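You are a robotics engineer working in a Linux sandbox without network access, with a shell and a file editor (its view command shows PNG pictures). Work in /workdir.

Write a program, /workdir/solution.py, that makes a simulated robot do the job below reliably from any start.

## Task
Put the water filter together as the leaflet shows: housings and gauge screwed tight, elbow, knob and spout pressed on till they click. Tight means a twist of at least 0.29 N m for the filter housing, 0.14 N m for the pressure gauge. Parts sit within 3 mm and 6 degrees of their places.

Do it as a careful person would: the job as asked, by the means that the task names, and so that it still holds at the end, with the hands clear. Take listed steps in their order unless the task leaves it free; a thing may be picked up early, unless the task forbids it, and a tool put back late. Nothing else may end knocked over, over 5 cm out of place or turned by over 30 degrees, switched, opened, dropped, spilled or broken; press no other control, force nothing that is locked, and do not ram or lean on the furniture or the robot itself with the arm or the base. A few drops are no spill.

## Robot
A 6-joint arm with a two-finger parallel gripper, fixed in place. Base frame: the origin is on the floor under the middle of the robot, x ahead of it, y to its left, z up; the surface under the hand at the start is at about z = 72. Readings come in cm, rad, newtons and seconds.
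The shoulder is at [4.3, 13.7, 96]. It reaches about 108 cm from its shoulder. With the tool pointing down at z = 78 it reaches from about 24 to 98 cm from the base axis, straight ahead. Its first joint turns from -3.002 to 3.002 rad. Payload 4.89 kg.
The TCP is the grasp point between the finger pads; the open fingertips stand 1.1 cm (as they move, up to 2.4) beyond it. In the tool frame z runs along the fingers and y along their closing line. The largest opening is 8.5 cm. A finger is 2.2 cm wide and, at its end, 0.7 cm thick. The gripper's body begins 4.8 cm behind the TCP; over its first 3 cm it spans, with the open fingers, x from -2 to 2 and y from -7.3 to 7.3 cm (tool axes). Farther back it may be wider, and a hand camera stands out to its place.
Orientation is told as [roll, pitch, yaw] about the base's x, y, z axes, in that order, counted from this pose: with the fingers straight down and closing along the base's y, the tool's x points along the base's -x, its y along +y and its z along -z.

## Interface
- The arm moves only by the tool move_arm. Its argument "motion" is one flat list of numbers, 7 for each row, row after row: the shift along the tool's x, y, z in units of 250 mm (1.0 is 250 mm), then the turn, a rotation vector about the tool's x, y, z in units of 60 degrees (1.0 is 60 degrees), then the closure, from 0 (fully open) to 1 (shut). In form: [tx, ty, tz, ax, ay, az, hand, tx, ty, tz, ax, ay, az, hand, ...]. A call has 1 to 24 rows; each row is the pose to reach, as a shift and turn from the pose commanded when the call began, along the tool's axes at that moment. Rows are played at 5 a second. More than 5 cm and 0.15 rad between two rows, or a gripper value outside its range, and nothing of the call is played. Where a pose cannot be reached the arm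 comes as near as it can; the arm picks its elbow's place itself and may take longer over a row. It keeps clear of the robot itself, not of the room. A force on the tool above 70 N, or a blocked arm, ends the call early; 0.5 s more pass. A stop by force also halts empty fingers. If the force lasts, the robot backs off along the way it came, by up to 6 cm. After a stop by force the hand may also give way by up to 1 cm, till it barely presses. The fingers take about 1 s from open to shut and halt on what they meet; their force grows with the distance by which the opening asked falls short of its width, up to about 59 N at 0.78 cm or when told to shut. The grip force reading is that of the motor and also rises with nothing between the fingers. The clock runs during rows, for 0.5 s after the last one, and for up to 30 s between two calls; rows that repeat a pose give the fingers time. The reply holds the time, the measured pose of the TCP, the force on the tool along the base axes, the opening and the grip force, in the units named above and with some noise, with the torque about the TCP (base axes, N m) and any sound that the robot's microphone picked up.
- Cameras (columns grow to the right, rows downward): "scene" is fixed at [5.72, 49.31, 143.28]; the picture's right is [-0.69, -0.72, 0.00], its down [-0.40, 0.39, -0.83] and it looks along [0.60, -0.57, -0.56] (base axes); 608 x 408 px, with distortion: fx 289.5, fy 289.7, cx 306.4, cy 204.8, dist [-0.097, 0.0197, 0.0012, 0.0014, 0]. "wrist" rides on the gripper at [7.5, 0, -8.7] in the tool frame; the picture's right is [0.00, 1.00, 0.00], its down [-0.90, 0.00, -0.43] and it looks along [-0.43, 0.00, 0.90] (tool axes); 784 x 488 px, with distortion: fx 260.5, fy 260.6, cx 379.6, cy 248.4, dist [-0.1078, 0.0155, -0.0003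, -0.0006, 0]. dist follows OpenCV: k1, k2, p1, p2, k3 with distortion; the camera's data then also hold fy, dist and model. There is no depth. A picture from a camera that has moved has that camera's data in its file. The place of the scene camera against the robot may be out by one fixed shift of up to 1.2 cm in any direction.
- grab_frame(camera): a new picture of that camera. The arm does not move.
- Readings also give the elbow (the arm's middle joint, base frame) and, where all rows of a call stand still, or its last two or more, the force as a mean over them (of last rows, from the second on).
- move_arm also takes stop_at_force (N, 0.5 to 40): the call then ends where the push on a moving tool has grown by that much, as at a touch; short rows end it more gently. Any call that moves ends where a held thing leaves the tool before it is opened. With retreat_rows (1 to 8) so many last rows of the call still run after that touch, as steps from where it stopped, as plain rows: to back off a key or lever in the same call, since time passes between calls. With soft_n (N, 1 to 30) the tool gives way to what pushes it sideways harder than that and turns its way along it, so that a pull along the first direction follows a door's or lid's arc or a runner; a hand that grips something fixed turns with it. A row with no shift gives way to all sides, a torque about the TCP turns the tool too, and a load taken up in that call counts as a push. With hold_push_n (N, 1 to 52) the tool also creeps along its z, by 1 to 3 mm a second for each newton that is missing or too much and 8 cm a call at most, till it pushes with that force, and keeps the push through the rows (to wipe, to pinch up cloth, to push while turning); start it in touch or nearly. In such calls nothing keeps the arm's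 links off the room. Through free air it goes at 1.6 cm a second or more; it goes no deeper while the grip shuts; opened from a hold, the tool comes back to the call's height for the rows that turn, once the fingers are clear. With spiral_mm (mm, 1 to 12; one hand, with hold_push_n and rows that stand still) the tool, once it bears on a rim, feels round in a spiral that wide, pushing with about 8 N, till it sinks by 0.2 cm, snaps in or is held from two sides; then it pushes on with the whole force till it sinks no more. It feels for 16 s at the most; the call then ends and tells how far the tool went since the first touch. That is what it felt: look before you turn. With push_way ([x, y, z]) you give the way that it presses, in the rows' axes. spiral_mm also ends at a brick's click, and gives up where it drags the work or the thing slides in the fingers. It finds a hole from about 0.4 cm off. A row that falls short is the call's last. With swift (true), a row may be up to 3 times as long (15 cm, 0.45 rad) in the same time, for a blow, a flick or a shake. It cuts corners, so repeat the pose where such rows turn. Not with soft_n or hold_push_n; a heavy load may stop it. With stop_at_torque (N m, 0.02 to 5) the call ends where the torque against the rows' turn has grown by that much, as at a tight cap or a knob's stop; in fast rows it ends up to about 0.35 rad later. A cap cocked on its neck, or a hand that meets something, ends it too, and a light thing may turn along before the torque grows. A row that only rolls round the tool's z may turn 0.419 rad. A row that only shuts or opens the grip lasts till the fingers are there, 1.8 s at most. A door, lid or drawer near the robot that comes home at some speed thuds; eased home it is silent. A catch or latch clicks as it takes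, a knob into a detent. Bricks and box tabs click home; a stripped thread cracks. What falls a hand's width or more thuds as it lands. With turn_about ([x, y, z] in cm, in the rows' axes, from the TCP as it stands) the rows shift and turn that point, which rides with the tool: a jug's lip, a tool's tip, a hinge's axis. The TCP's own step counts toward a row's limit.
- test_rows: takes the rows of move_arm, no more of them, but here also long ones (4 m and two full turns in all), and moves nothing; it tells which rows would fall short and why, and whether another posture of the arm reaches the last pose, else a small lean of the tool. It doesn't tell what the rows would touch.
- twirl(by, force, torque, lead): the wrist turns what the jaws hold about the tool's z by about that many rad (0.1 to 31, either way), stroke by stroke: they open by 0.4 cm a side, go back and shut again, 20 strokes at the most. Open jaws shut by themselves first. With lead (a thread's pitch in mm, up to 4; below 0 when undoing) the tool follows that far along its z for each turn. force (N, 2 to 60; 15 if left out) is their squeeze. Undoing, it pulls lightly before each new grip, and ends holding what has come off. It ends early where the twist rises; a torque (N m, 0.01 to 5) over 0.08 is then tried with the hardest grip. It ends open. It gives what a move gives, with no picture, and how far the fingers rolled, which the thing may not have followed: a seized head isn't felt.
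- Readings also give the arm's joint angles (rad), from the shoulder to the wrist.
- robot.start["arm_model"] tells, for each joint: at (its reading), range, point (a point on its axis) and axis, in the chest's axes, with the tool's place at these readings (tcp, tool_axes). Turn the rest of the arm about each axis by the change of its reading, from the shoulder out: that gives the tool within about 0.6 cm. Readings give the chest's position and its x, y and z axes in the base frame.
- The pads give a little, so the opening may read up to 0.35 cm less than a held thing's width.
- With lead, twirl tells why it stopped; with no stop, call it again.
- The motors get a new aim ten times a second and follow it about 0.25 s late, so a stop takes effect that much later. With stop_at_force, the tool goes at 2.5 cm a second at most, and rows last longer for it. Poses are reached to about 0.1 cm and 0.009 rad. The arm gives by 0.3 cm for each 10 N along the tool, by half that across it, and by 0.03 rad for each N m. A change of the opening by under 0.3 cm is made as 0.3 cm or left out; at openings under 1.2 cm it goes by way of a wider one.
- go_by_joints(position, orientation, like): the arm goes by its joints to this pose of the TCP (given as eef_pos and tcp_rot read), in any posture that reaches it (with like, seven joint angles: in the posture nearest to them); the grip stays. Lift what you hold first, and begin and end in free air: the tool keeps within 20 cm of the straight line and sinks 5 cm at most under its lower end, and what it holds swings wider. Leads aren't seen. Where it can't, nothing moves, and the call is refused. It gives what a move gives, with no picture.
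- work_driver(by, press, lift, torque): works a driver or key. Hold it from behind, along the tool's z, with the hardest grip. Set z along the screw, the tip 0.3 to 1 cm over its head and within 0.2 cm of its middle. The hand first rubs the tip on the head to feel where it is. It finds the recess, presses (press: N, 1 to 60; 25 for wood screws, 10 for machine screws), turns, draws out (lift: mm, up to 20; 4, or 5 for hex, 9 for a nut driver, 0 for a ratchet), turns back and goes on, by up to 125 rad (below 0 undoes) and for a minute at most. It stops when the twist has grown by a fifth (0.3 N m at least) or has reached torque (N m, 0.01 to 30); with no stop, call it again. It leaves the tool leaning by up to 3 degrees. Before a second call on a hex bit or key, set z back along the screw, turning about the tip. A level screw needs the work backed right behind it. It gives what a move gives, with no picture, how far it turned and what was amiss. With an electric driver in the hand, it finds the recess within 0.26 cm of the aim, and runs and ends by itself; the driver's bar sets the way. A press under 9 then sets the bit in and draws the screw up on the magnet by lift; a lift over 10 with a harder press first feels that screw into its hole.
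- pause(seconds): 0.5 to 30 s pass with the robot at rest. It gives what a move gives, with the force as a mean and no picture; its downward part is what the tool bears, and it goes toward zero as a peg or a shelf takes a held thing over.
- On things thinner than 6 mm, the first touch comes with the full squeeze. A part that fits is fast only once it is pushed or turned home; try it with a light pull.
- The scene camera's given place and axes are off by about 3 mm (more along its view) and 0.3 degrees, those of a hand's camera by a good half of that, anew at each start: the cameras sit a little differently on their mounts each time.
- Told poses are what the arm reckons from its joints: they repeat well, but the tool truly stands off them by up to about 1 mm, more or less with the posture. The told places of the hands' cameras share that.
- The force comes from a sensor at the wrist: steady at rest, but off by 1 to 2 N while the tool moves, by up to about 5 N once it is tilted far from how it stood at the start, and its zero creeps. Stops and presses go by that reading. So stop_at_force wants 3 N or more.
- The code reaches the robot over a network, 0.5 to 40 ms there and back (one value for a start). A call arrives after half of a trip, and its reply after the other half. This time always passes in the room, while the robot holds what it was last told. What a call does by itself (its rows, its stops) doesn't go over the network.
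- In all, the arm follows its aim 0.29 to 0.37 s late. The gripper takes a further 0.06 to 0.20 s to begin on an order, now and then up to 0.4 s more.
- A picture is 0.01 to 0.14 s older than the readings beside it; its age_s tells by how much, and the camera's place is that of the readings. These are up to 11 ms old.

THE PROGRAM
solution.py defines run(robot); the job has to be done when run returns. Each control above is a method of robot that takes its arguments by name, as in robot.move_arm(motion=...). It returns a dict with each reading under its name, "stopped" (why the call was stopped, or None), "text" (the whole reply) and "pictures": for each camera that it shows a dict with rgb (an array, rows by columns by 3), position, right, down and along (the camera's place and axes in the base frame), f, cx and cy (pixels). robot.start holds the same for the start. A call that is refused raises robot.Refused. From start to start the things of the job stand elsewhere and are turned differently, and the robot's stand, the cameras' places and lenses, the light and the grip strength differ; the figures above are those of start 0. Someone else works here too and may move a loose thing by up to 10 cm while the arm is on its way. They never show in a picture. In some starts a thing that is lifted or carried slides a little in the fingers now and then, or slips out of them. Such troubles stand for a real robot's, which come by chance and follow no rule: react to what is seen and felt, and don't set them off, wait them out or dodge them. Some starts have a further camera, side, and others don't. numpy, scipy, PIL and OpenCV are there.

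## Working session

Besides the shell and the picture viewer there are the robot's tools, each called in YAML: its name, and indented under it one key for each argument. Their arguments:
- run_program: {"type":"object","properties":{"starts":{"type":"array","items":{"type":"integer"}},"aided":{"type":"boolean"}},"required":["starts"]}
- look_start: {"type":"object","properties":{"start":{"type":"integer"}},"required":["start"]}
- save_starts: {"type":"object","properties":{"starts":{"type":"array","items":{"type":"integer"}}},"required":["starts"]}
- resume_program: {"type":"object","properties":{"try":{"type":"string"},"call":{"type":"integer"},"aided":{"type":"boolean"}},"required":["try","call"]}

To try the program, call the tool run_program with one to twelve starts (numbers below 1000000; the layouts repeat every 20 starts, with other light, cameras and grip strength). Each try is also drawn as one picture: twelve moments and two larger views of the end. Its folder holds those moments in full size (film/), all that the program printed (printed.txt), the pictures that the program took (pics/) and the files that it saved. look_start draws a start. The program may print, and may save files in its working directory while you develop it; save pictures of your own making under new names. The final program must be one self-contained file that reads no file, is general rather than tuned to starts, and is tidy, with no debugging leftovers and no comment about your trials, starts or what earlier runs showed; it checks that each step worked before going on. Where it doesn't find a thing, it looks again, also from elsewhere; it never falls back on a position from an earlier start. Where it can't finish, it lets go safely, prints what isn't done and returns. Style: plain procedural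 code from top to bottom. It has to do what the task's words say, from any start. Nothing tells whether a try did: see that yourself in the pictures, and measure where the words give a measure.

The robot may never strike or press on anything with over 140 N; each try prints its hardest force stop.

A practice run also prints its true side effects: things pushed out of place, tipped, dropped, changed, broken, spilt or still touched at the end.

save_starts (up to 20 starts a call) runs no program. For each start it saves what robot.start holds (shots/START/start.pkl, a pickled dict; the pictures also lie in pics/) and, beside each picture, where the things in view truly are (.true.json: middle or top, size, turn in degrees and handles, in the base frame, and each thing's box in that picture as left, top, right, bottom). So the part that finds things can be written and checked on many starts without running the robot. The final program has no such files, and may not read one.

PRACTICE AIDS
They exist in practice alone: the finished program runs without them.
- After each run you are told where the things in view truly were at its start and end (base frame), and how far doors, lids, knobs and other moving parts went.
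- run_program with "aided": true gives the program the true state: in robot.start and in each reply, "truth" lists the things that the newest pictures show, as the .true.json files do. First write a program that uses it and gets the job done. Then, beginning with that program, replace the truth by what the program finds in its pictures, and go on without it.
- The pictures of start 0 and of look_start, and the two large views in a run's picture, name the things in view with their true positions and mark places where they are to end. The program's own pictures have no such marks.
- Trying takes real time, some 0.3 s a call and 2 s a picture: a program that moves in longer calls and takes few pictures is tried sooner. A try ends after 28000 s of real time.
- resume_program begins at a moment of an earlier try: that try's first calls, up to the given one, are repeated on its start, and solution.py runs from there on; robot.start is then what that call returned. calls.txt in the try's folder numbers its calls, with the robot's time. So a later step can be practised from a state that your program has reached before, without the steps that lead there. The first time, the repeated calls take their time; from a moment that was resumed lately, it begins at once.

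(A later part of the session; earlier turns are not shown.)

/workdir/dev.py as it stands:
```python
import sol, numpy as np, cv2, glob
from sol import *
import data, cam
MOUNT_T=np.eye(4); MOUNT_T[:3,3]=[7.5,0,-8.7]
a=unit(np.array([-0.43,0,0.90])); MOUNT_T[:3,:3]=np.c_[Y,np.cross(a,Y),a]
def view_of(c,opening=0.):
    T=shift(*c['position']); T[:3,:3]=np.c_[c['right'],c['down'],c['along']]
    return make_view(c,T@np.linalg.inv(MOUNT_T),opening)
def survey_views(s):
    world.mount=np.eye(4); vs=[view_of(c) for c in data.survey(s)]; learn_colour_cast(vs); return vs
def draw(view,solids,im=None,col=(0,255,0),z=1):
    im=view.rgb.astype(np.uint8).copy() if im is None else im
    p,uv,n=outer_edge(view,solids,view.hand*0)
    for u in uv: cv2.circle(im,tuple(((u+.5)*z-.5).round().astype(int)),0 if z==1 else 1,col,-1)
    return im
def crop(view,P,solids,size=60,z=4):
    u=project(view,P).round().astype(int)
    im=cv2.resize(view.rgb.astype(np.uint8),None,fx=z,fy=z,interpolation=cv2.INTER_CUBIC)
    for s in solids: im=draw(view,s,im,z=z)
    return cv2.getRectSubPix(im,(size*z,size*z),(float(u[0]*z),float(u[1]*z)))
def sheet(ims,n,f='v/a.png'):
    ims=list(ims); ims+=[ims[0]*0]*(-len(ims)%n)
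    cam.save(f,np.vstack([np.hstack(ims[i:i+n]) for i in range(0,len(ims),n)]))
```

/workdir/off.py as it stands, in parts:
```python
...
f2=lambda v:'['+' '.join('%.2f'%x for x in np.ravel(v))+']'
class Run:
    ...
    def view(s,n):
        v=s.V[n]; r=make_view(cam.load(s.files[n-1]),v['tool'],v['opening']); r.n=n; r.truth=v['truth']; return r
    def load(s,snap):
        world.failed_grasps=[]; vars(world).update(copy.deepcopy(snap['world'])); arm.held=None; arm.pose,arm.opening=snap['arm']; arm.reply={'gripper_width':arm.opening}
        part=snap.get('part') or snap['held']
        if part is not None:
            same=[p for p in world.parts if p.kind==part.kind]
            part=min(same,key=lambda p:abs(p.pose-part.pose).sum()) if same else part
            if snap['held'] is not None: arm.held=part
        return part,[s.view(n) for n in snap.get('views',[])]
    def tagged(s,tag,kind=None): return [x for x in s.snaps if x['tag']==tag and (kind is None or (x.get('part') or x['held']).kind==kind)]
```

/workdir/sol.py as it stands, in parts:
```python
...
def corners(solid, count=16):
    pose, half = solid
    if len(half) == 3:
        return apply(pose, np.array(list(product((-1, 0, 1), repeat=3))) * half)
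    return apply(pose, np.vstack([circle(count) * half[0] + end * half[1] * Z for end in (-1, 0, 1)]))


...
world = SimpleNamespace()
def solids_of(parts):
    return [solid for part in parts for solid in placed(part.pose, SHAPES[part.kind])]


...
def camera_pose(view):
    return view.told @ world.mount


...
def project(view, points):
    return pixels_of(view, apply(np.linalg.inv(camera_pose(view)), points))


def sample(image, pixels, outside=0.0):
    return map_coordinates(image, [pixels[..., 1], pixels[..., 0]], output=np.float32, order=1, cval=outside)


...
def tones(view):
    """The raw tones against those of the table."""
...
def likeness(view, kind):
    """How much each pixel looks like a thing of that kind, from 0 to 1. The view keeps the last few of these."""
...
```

View /workdir/runs/035_start60/film.png

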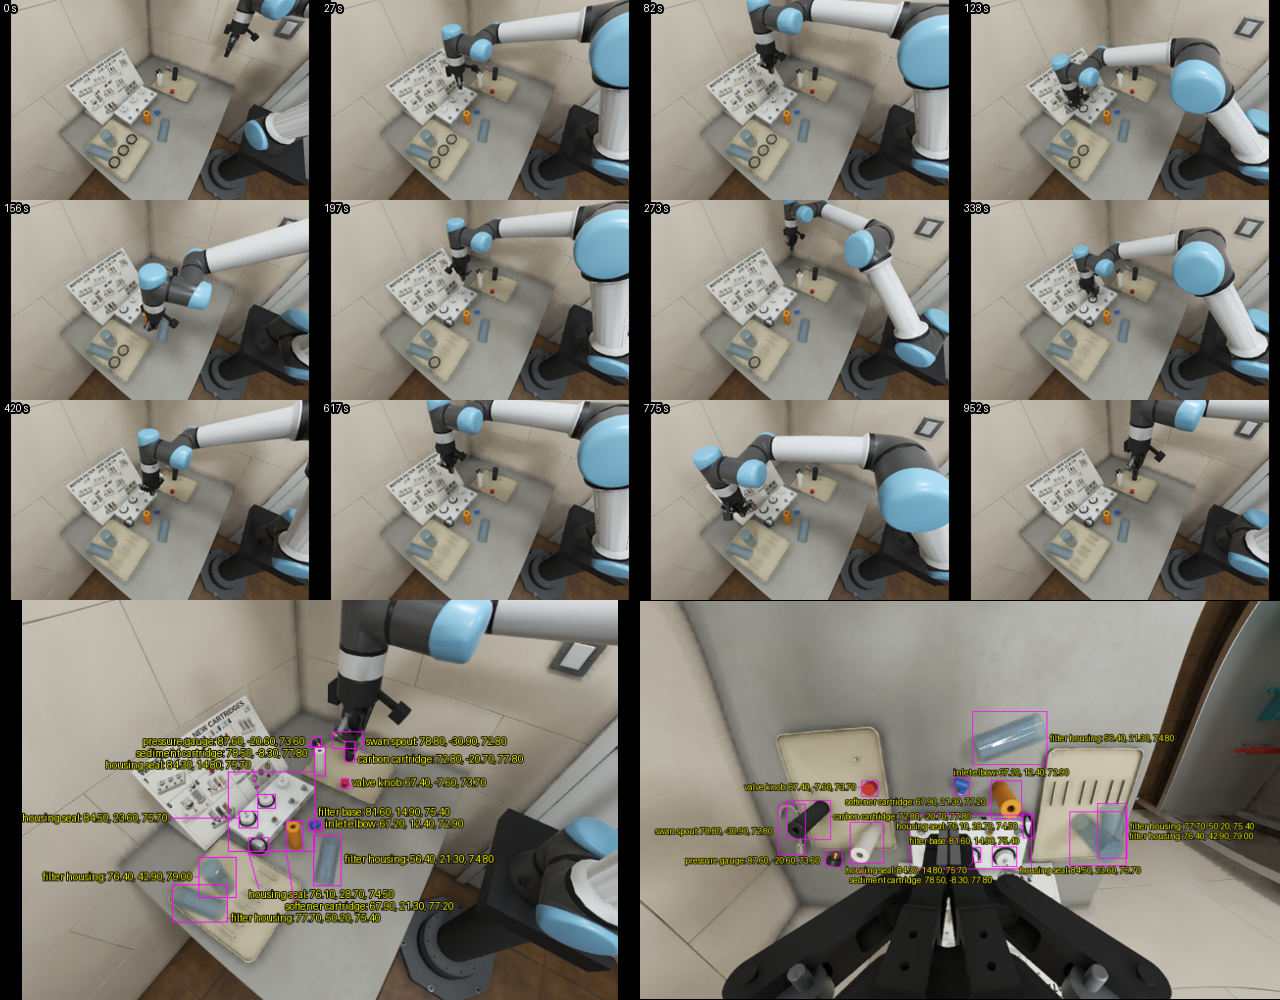

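View /workdir/runs/035_start55/film.png

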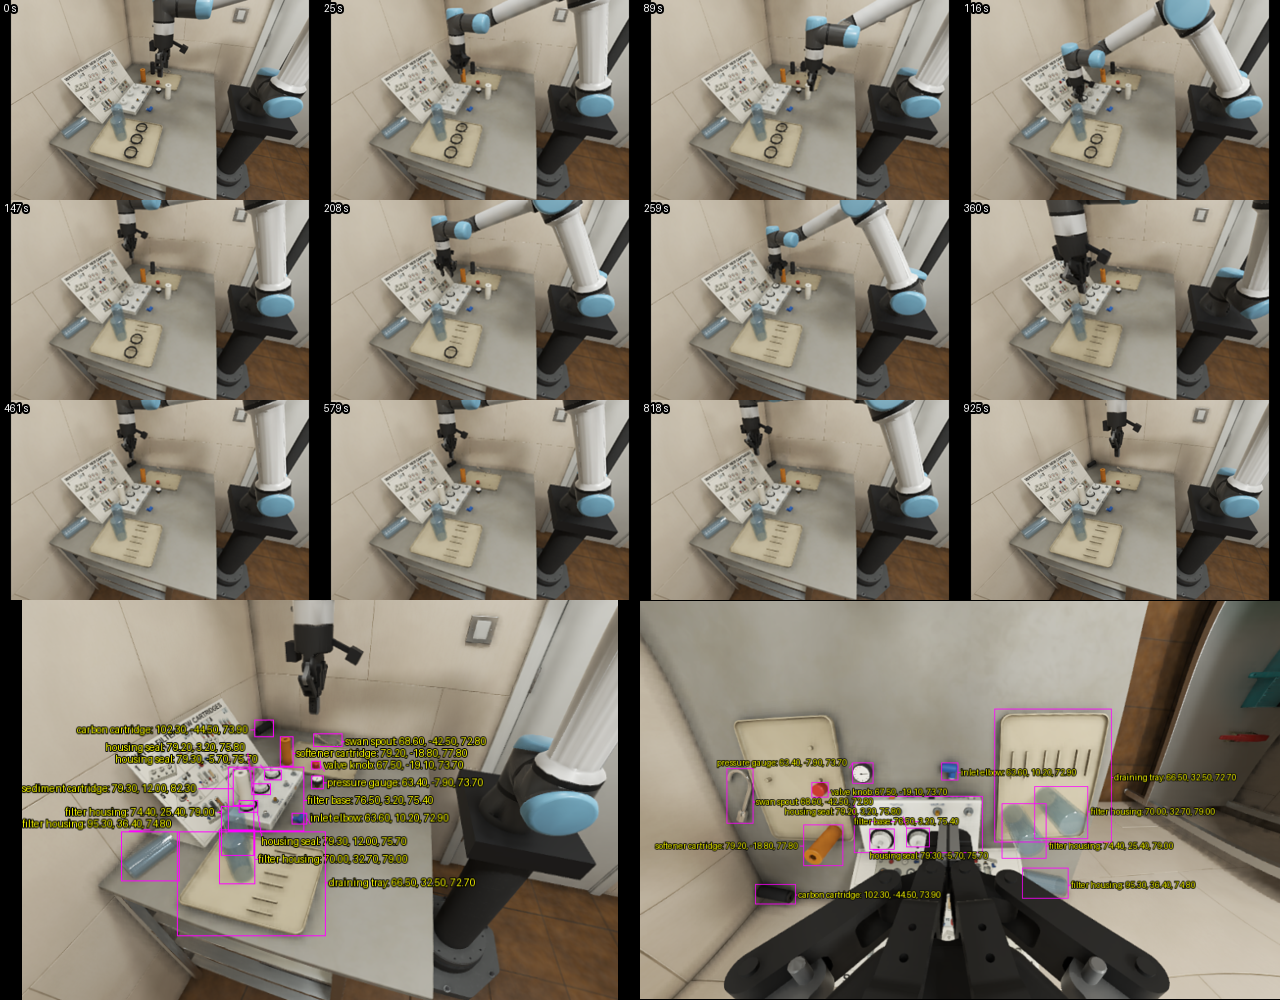

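```bash
cd /workdir && for s in 60 55 48; do grep -B8 "slipped out" runs/035_start$s/log.txt | grep -v "#   e" | cut -c1-170 | tail -5; done; ./L 035_start48 | cut -c1-170 | grep -A24 "STEP 10" | head -24; ./L 035_start44 | cut -c1-170 | grep -A30 "STEP 11" | grep -v "PLAN none" | head -26;  cat > t30.py <<'E'
from off import *
ims=[]
for pre,c,size in (('035_start60',np.array([76.1,28.7,74.5]),80),('035_start55',np.array([102.3,-44.5,73.9]),80)):
    R=Run(pre); S=R.tagged('survey'); R.load(S[2])
    ns=[n for n,v in R.V.items() if S[1]['call']<v['call']<=S[2]['call']][-24:]; views=[R.view(n) for n in ns]
    views=[v for v in views if sample(v.hand,project(v,c[None]),1)[0]==0]; views.sort(key=lambda v:np.linalg.norm(camera_pose(v)[:3,3]-c))
    ims+=[crop(v,c,[],size=size,z=3) for v in views[:5]]
    print([t for t in S[2]['truth'] if np.linalg.norm(t['centre']-c)<1],[round(np.linalg.norm(camera_pose(v)[:3,3]-c)) for v in views],world.low,world.high)
sheet(ims,5)
E
python t30.py
```

```text
    pic 30
REF seal c[68.46 42.47 73.64] tilt 0.5 head -1.5 ERR[0.06 -0.03 0.04] ttilt 0.0 tyaw -87.0 w 0.79
    #97 3  [66.03 43.44 78.74] r [0.63 0.00 65.72] F [0.30 -0.40 -0.30] M [0.07 0.05 0.00] w 0.79 32.8  
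    #98 9  [80.18 22.83 83.41] r [-0.11 -0.11 19.19] F [-0.20 -0.60 -0.10] M [0.10 0.00 -0.01] w 0.0 41.9 stopped in row 7: the held thing left the tool; the commande 
PRINT Step 2: the part slipped out of the fingers
    pic 51
REF carbon c[76.50 -33.35 77.78] tilt 0.2 head 0.2 ERR[-0.00 -0.05 -0.12] ttilt 0.0 tyaw -74.0 w 3.76
    #215 3  [76.53 -33.36 85.20] r [-0.40 0.00 -29.97] F [0.10 0.40 -0.70] M [-0.05 0.02 -0.02] w 3.76 17.5  
    #216 3  [71.09 -30.76 86.99] r [-0.29 -0.40 -29.91] F [0.60 -0.10 0.10] M [0.01 0.09 0.00] w 3.48 0.1 stopped in row 3: the held thing left the tool; the commande 
PRINT Step 5: the part slipped out of the fingers
    #526 1  [74.87 -7.13 76.39] r [0.11 -12.20 -13.81] F [0.30 0.10 0.10] M [-0.03 0.03 0.01] w 3.92 19.7  
    pic 92
REF gauge c[75.14 -7.19 74.31] tilt 0.0 head 0.0 ERR[0.04 0.01 0.01] ttilt 0.0 tyaw -113.0 w 3.92
    #528 3  [74.85 -7.12 79.43] r [0.11 -12.26 -13.81] F [-0.40 -0.20 -0.60] M [0.00 -0.09 0.00] w 3.56 0.0 stopped in row 3: the held thing left the tool; the commande 
PRINT Step 10: the part slipped out of the fingers
STEP 10 knob call 667 cpu 101
BASE sup 0.85 seen [81.51 14.23] 1.32 known [81.55 14.24] 1.34 ([81.4, 14.2], -89.0)
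MOUTH 0.290
INSPECT 1s knob c[95.27 -14.17 73.06] tilt 0.0 head -0.0 ERR[-0.03 0.03 -0.04] ttilt 0.0 tyaw -60.0 merit 2.30 sup 0.60 agr 0.83 [117, 118, 119]
PLAN 0.7s hold [0.00 0.00 1.30] cost 0.29 tilt 12 spin -14 -> [77.12 9.72 75.90] tilt 12 spin 3
HOVER True knob c[95.28 -14.19 73.05] tilt 0.0 head -0.1 ERR[-0.02 0.01 -0.05] ttilt 0.0 tyaw -60.0 sup 0.59 agr 0.86/0.85 120
REF knob c[95.27 -14.23 73.05] tilt 0.0 head -0.0 ERR[-0.03 -0.03 -0.05] ttilt 0.0 tyaw -60.0 w 3.0
GRIP 122 kept knob c[77.15 9.62 81.50] tilt 0.3 head 16.1 ERR[-0.05 -0.08 -0.00] ttilt 0.0 tyaw -44.0
NOTE 698 6 None [-0.40 -1.30 1.50] stopped in row 2: it sank and bears again, or is h
LANDED 75.88
PRINT Step 11: the knob does not click
WITHDRAW call 727 held knob
GRIP 123 kept knob c[52.06 4.65 76.08] tilt 0.1 head -0.1 ERR[0.16 -0.05 -0.72] ttilt 1.0 tyaw -63.0
BASE sup 0.86 seen [81.51 14.22] 1.34 known [81.53 14.22] 1.33 ([81.4, 14.2], -89.0)
ONSEAT 0s []
SURVEY 19s base [81.53 14.22] 1.33 ([81.4, 14.2, 75.4], -89.0) mount [-0.09 0.05 -0.44] [0.06 0.22 -0.08]
   knob2.23 elbo2.09 spou1.32
STEP 10 knob call 783 cpu 123
BASE sup 0.86 seen [81.54 14.23] 1.39 known [81.53 14.22] 1.33 ([81.4, 14.2], -89.0)
MOUTH 0.272
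INSPECT 1s knob c[51.75 4.65 73.09] tilt 0.0 head -0.0 ERR[-0.05 0.05 -0.01] ttilt 0.0 tyaw -67.0 merit 2.28 sup 0.60 agr 0.85 [141, 142, 143]
PLAN 3.0s hold [0.00 0.00 1.30] cost 0.29 tilt 12 spin -14 -> [77.17 9.71 75.90] tilt 12 spin 3
HOVER True knob c[51.76 4.65 73.08] tilt 0.0 head -0.0 ERR[-0.04 0.05 -0.02] ttilt 0.0 tyaw -67.0 sup 0.58 agr 0.85/0.85 144
REF knob c[51.74 4.54 73.08] tilt 0.0 head -0.0 ERR[-0.06 -0.06 -0.02] ttilt 0.0 tyaw -67.0 w 2.96
STEP 11 elbow call 685 cpu 81
BASE sup 0.76 seen [86.12 -6.52] -4.77 known [86.16 -6.53] -4.84 ([86.0, -6.5], -95.0)
INSPECT 2s elbow c[98.54 -31.31 72.90] tilt 90.5 head 164.9 ERR[0.24 -0.01 -0.00] ttilt 90.0 tyaw -15.0 merit 2.16 sup 0.56 agr 0.79 [108, 109, 110]
PLAN 0.0s hold [0.00 0.00 1.60] cost 2.40 tilt 24 spin -15 -> [54.50 6.25 73.00] tilt 24 spin 0
PLAN 0.2s hold [0.65 0.00 2.40] cost 1.18 tilt 35 spin 90 -> [53.83 -3.82 72.00] tilt 55 spin -20
HOVER True elbow c[98.54 -31.31 72.88] tilt 90.9 head 164.5 ERR[0.24 -0.01 -0.02] ttilt 90.0 tyaw -15.0 sup 0.56 agr 0.75/0.78 111
REF elbow c[98.50 -31.46 72.88] tilt 90.9 head 164.5 ERR[0.20 0.04 -0.02] ttilt 90.0 tyaw -16.0 w 3.2
GRIP 113 kept elbow c[54.01 4.61 75.98] tilt 89.8 head 179.9 ERR[0.21 0.01 -0.12] ttilt 89.0 tyaw 0.0
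INSPECT 1s elbow c[53.88 4.68 72.91] tilt 90.6 head 177.4 ERR[0.08 0.08 0.01] ttilt 90.0 tyaw 0.0 merit 2.20 sup 0.61 agr 0.79 [114, 115, 116]
PLAN 0.2s hold [0.65 0.00 2.40] cost 1.18 tilt 35 spin 87 -> [53.83 -3.82 72.00] tilt 56 spin -20
HOVER True elbow c[53.88 4.67 72.92] tilt 90.6 head 178.4 ERR[0.08 0.07 0.02] ttilt 90.0 tyaw 0.0 sup 0.64 agr 0.78/0.79 117
REF elbow c[53.88 4.67 72.92] tilt 90.6 head 178.4 ERR[0.18 0.07 0.02] ttilt 90.0 tyaw -1.0 w 3.33
GRIP 119 kept elbow c[53.93 -3.32 76.61] tilt 0.2 head 70.3 ERR[-0.07 -0.12 -0.09] ttilt 1.0 tyaw -105.0
INSPECT 1s elbow c[53.92 -3.32 73.59] tilt 0.0 head 74.8 ERR[-0.08 -0.12 -0.01] ttilt 0.0 tyaw -105.0 merit 2.19 sup 0.66 agr 0.79 [120, 121, 122]
PLAN 0.1s hold [0.65 0.00 2.40] cost 0.54 tilt 12 spin -15 -> [82.60 5.00 75.90] tilt 12 spin -5
HOVER False elbow c[53.92 -3.32 73.58] tilt 0.0 head 74.6 ERR[6.32 -3.22 -0.02] ttilt 0.0 tyaw -92.0 sup 0.50 agr 0.00/0.40 123
PRINT Step 12: the elbow seems to have moved
WITHDRAW call 769 held None
BASE sup 0.76 seen [86.11 -6.53] -4.75 known [86.12 -6.53] -4.80 ([86.0, -6.5], -95.0)
SURVEY 17s base [86.12 -6.53] -4.80 ([86.0, -6.5, 75.4], -95.0) mount [-0.04 0.12 0.16] [0.09 0.08 0.20]
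   elbo2.02 spou1.32
STEP 11 elbow call 812 cpu 107
BASE sup 0.76 seen [86.13 -6.51] -4.79 known [86.12 -6.53] -4.80 ([86.0, -6.5], -95.0)
INSPECT 1s elbow c[47.56 -0.16 73.58] tilt 0.0 head 88.5 ERR[-0.04 -0.06 -0.02] ttilt 0.0 tyaw -92.0 merit 2.25 sup 0.68 agr 0.79 [141, 142, 143]
PLAN 0.8s hold [0.65 0.00 3.00] cost 2.52 tilt 0 spin -1 -> [82.60 5.03 75.90] tilt 0 spin -5
HOVER True elbow c[47.56 -0.17 73.56] tilt 0.0 head 88.5 ERR[-0.04 -0.07 -0.04] ttilt 0.0 tyaw -92.0 sup 0.71 agr 0.86/0.83 144
[{'name': 'housing seal', 'centre': [76.1, 28.7, 74.5], 'size': [5.8, 5.8, 0.5], 'yaw': -135.0, 'tilt': 59, 'foot_top_z': [71.0, 78.1]}] [30, 31, 32, 33, 33, 33, 34, 35, 38, 39, 40, 41, 43, 45, 47, 50, 55, 58, 58, 61, 62, 66] [ 29.42387296 -39.41726683] [108.42387296  56.88273317]
[{'name': 'carbon cartridge', 'centre': [102.3, -44.5, 73.9], 'size': [3.9, 3.9, 10.5], 'yaw': -10.0, 'tilt': 90, 'foot_top_z': [71.1, 76.6]}] [42, 42, 45, 57, 69, 71, 71, 73, 84, 93, 96, 103] [ 24.6287474  -49.36731494] [103.6287474   46.93268506]
```

View /workdir/v/a.png

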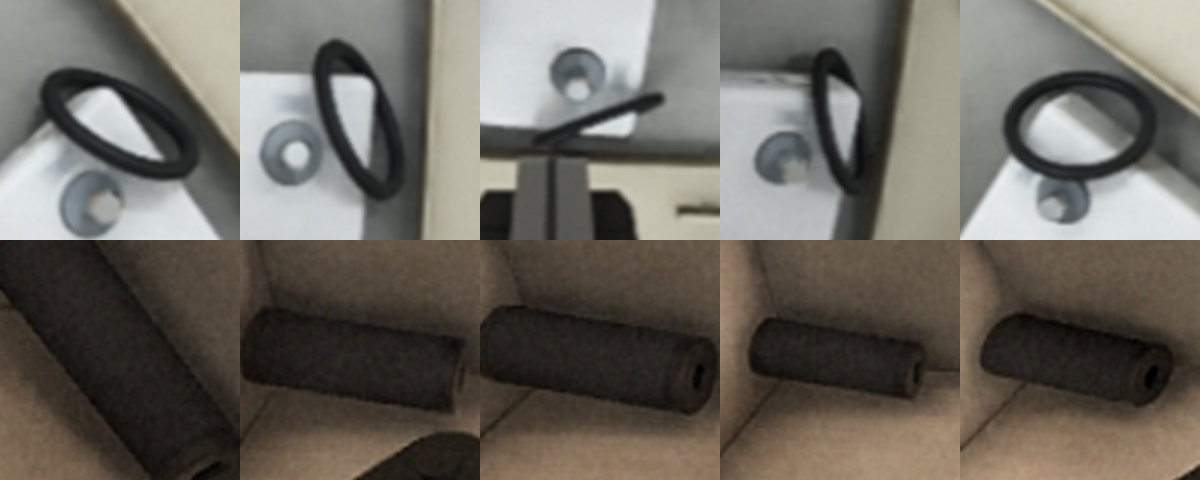

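```bash
cd /workdir && grep -B8 "was not gripped" runs/035_start44/log.txt | grep -v "#   e" | cut -c1-175;  grep -B14 "was not gripped" runs/035_start44/log.txt | grep -v "#   e" | cut -c1-175 | head -3; grep -B76 "does not click" runs/035_start48/log.txt | grep -v "#   e" | cut -c1-175 | awk 'NR<14 || NR%3==0'
```

```text
    #830 7 {'stop_at_force': 3.5} [47.59 0.00 77.23] r [-0.29 -0.11 -1.49] F [-0.50 -1.30 -0.80] M [0.18 -0.11 -0.05] w 4.01 0.1  
    #831 1  [47.66 -0.03 77.37] r [-0.52 -0.17 -1.49] F [-1.40 -0.40 5.20] M [0.18 -0.09 -0.03] w 2.69 17.1  
    #832 1  [47.66 -0.03 77.50] r [-0.40 -0.17 -1.49] F [-1.10 -0.70 -0.60] M [0.09 -0.18 -0.03] w 4.05 0.0  
    #833 2  [47.50 -0.01 82.20] r [-0.11 -0.11 -1.49] F [-0.50 -1.20 -1.20] M [0.17 -0.10 -0.06] w 4.05 0.1  
PRINT Step 12: the elbow was not gripped
    pic 144
HOVER True elbow c[47.56 -0.17 73.56] tilt 0.0 head 88.5 ERR[-0.04 -0.07 -0.04] ttilt 0.0 tyaw -92.0 sup 0.71 agr 0.86/0.83 144
    #828 2  [47.61 -0.02 82.24] r [-0.29 -0.11 -1.49] F [-0.30 -1.60 -0.40] M [0.23 -0.07 -0.03] w 4.01 0.0  
    #691 3  [89.12 -13.22 83.04] r [-0.29 -11.97 -13.69] F [-0.60 -0.40 -0.30] M [0.07 -0.11 0.01] w 3.0 50.4  
    #692 10  [70.97 8.83 83.24] r [-0.40 -11.57 2.52] F [-0.10 -0.50 -0.10] M [0.09 -0.05 0.06] w 3.0 50.6  
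    #693 3  [76.92 9.65 83.23] r [-0.52 -11.57 2.52] F [-0.50 -0.40 0.80] M [0.07 -0.09 0.01] w 3.0 49.9  
    pic 122
GRIP 122 kept knob c[77.15 9.62 81.50] tilt 0.3 head 16.1 ERR[-0.05 -0.08 -0.00] ttilt 0.0 tyaw -44.0
    #695 2  [76.91 9.64 83.23] r [-0.52 -11.57 2.52] F [-0.40 -0.70 0.90] M [0.10 -0.06 0.02] w 3.0 50.8  
    #696 8 {'stop_at_force': 4.0} [76.94 9.66 80.06] r [-0.52 -11.57 2.52] F [0.00 -0.70 0.50] M [0.09 -0.01 0.04] w 3.0 50.8  
    #697 8 {'stop_at_force': 4.0} [76.92 9.65 79.69] r [-0.52 -11.57 2.52] F [-0.20 -0.10 0.60] M [0.02 0.01 0.02] w 3.0 50.6 stopped in row 6: the force on the tool changed b
NOTE 698 6 None [-0.40 -1.30 1.50] stopped in row 2: it sank and bears again, or is h
    #698 2 {'hold_push_n': 6, 'push_way': [0.20062906530545943, 0.008816886484716008, 0.9796276030550453], 'spiral_mm': 6} [76.93 9.67 78.72] r [-0.40 -11.86 2.52] F [-0.40 -1
LANDED 75.88
    #699 1  [76.93 9.67 78.71] r [-0.40 -11.97 2.52] F [-0.30 -1.00 2.90] M [0.17 -0.08 0.06] w 3.0 50.5  
    #700 1  [76.93 9.67 78.71] r [-0.40 -11.97 2.52] F [-1.50 -1.20 7.10] M [0.19 -0.04 0.07] w 3.0 50.3  
    #702 1  [76.93 9.68 78.71] r [-0.40 -12.09 2.52] F [-2.30 -1.10 11.10] M [0.18 -0.01 0.05] w 3.0 50.5  
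    #705 1  [76.93 9.68 78.70] r [-0.40 -12.20 2.52] F [-3.90 -0.90 17.20] M [0.16 0.01 0.07] w 3.0 50.5  
    #708 1  [76.94 9.70 78.69] r [-0.40 -12.09 2.52] F [-8.90 -2.00 25.90] M [0.13 0.12 0.07] w 3.0 50.2  
    #711 1  [76.91 9.66 78.67] r [-0.29 -12.32 2.52] F [-12.40 -0.30 33.40] M [0.22 0.07 0.06] w 3.0 50.7  
    #714 1  [76.97 9.68 78.45] r [-0.40 -12.61 2.52] F [-9.50 -0.30 34.60] M [0.09 -0.04 0.05] w 3.0 50.6  
    #717 1  [77.06 9.68 78.06] r [0.00 -12.49 2.52] F [-8.60 -0.80 34.90] M [0.44 0.07 0.10] w 2.96 49.7  
    #720 1  [77.07 9.67 78.06] r [0.00 -12.61 2.41] F [-7.70 0.50 40.30] M [0.17 0.18 0.00] w 2.96 49.5  
    #723 1  [77.08 9.67 78.06] r [0.00 -12.49 2.52] F [-14.10 1.90 47.90] M [0.11 0.17 0.09] w 2.96 49.6  
    #726 1  [77.09 9.68 78.06] r [-0.17 -12.09 2.52] F [-2.50 -0.40 10.70] M [0.17 -0.03 0.02] w 2.96 48.9  
```

```bash
cd /workdir && for d in runs/03[015]_start*; do python - $d <<'E'
import sys,re
L=open(sys.argv[1]+'/log.txt').read().split('\n'); out=[]; prev=None; kind=None
for l in L:
    if l.startswith('STEP'): kind=l.split()[2]
    m=re.match(r'    #\d+ .* F \[(\S+) (\S+) (\S+)\] M .* w (\S+) (\S+)',l)
    if m:
        if 'snap' in l: out.append('%s %s/%s(%s) g%s'%(kind,prev[2],m.group(3),prev[0],m.group(5)))
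        prev=m.groups()
print(sys.argv[1][5:],' | '.join(out))
E
done
```

```text
030_start3 knob 23.50/22.80(-2.30) g54.7 | elbow 26.20/25.70(-7.50) g55.8 | spout 22.20/21.00(-2.70) g56.7
030_start4 knob 25.80/26.00(-4.20) g52.3 | elbow 26.00/29.00(-1.10) g53.0 | spout 21.90/23.70(1.60) g53.5
030_start5 knob 17.20/20.10(-0.20) g54.7 | elbow 27.50/28.30(-6.00) g54.6 | spout 18.80/19.20(-1.30) g56.0
030_start6 knob 26.60/26.00(-1.40) g62.2 | elbow 26.70/27.70(-5.40) g63.2
030_start7 knob 25.30/25.40(-2.90) g55.0 | elbow 28.00/28.50(-6.60) g54.3 | spout 15.80/14.90(-1.40) g55.7
030_start8 knob 19.70/21.70(-3.90) g47.6 | elbow 25.30/26.50(-5.60) g48.3
031_start26 knob 18.10/22.60(-1.80) g51.3 | elbow 24.80/27.90(-5.30) g39.3 | spout 11.30/9.60(1.10) g52.7
031_start28 knob 34.40/34.00(-9.40) g47.0
031_start31 knob 34.60/33.30(-9.80) g44.8 | elbow 28.00/28.70(-1.90) g45.5 | spout 21.00/24.90(-4.00) g45.8
031_start32 knob 27.70/28.70(-8.30) g45.2 | elbow 32.20/32.10(-2.30) g46.3 | spout 17.70/18.70(1.70) g46.8
031_start35 knob 24.20/25.10(-2.10) g46.5 | elbow 36.20/37.90(-7.10) g47.3 | spout 18.30/19.30(-4.20) g47.9
031_start38 knob 14.50/17.80(-1.70) g44.7 | elbow 26.50/27.20(-3.00) g45.0 | spout 18.40/21.70(0.70) g45.7
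031_start39 knob 32.60/36.10(-3.20) g60.5 | elbow 39.40/39.90(-5.80) g59.6 | spout 21.50/20.80(-1.10) g61.2
035_start44 knob 31.80/32.60(-2.60) g51.8 | elbow 35.20/35.80(-11.60) g41.9 | spout 9.40/10.90(-1.70) g53.1
035_start48 knob 35.60/36.80(-9.30) g39.9 | elbow 40.10/40.30(-4.30) g44.9 | spout 10.50/13.50(-1.70) g51.7
035_start52 knob 16.50/17.10(-3.50) g53.4 | elbow 24.70/24.90(-5.70) g53.7 | spout 13.10/16.80(-1.80) g55.1
035_start55 
035_start56 knob 21.10/21.20(1.00) g62.0 | elbow 39.50/39.90(-3.30) g62.2 | spout 22.10/23.50(-0.80) g63.6
035_start57 knob 25.60/25.80(-6.10) g58.2 | elbow 23.00/23.60(-2.40) g59.1 | spout 15.40/14.70(-3.30) g59.4
035_start58 knob 24.00/24.10(-2.10) g36.7 | elbow 38.20/37.80(-8.80) g37.8 | spout 11.30/14.30(-1.10) g47.3
035_start60 
```

```bash
cd /workdir && cat > t31.py <<'E'
from off import *
R=Run('035_start55'); S=R.tagged('survey'); R.load(S[2]); c=np.array([102.3,-44.5,73.9])
ns=[n for n,v in R.V.items() if S[1]['call']<v['call']<=S[2]['call']][-24:]; views=[R.view(n) for n in ns]
for v in views:
    if sample(v.hand,project(v,c[None]),1)[0]==0:
        P=np.array([c,c-(5,0,1.9),c+(1.7,0,6)])
        T=tones(v); print(v.n,[f2([sample(t,project(v,p[None]))[0] for t in T]) for p in P],f2(sample(likeness(v,'carbon'),project(v,P))))
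# tint of the coloured parts in their darkest places
for p in world.parts:
    if p.kind in('knob','elbow','softener','gauge'):
        vals=[]
        for v in views:
            m=np.zeros_like(v.hand); cv2.fillConvexPoly(m,cv2.convexHull(project(v,corners(solids_of([p])[0])).astype(np.int32)),1); m=(cv2.erode(m,np.ones((3,3)))>0)&(v.hand==0)&(tones(v)[0]<-.6)
            vals+=list(np.hypot(*tones(v)[1:])[m])
        print(p.kind,len(vals),f2(np.percentile(vals,[5,25,50,75,95])) if vals else '')
E
python t31.py
```

```text
78 ['[-1.41 0.07 0.04]', '[-0.71 0.03 -0.04]', '[-0.25 0.08 -0.07]'] [1.00 0.09 0.00]
79 ['[-1.28 0.00 0.05]', '[-0.51 0.02 -0.03]', '[-0.14 0.06 -0.06]'] [1.00 0.00 0.00]
80 ['[-1.32 0.00 0.03]', '[-0.63 0.04 -0.02]', '[-0.15 0.06 -0.08]'] [1.00 0.00 0.00]
81 ['[-1.26 -0.01 0.08]', '[-0.49 0.01 -0.04]', '[-0.26 0.07 -0.08]'] [1.00 0.00 0.00]
82 ['[-1.29 -0.03 0.02]', '[-0.60 0.03 -0.04]', '[-0.30 0.07 -0.06]'] [1.00 0.00 0.00]
85 ['[-1.32 0.03 0.05]', '[-0.59 0.03 -0.04]', '[-0.08 0.07 -0.06]'] [1.00 0.00 0.00]
89 ['[-1.47 -0.02 -0.00]', '[-0.62 0.03 -0.02]', '[-0.37 0.07 -0.09]'] [1.00 0.00 0.00]
91 ['[-1.22 -0.00 -0.00]', '[-0.58 0.03 -0.05]', '[-0.23 0.07 -0.07]'] [1.00 0.00 0.00]
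93 ['[-1.28 -0.00 0.04]', '[-0.41 0.03 -0.02]', '[-0.06 0.06 -0.07]'] [1.00 0.00 0.00]
95 ['[-1.54 -0.01 0.02]', '[-0.66 0.02 -0.04]', '[-0.23 0.06 -0.08]'] [1.00 0.00 0.00]
96 ['[-1.30 -0.03 0.02]', '[-0.66 0.04 -0.03]', '[-0.34 0.07 -0.06]'] [0.92 0.00 0.00]
98 ['[-1.28 -0.03 0.03]', '[-0.56 0.04 -0.04]', '[-0.21 0.06 -0.07]'] [1.00 0.00 0.00]
softener 9319 [0.80 0.96 1.05 1.14 1.40]
knob 4716 [0.64 0.87 0.99 1.07 1.11]
elbow 1985 [0.26 0.52 0.66 0.77 0.84]
gauge 5114 [0.01 0.02 0.04 0.06 0.11]
```

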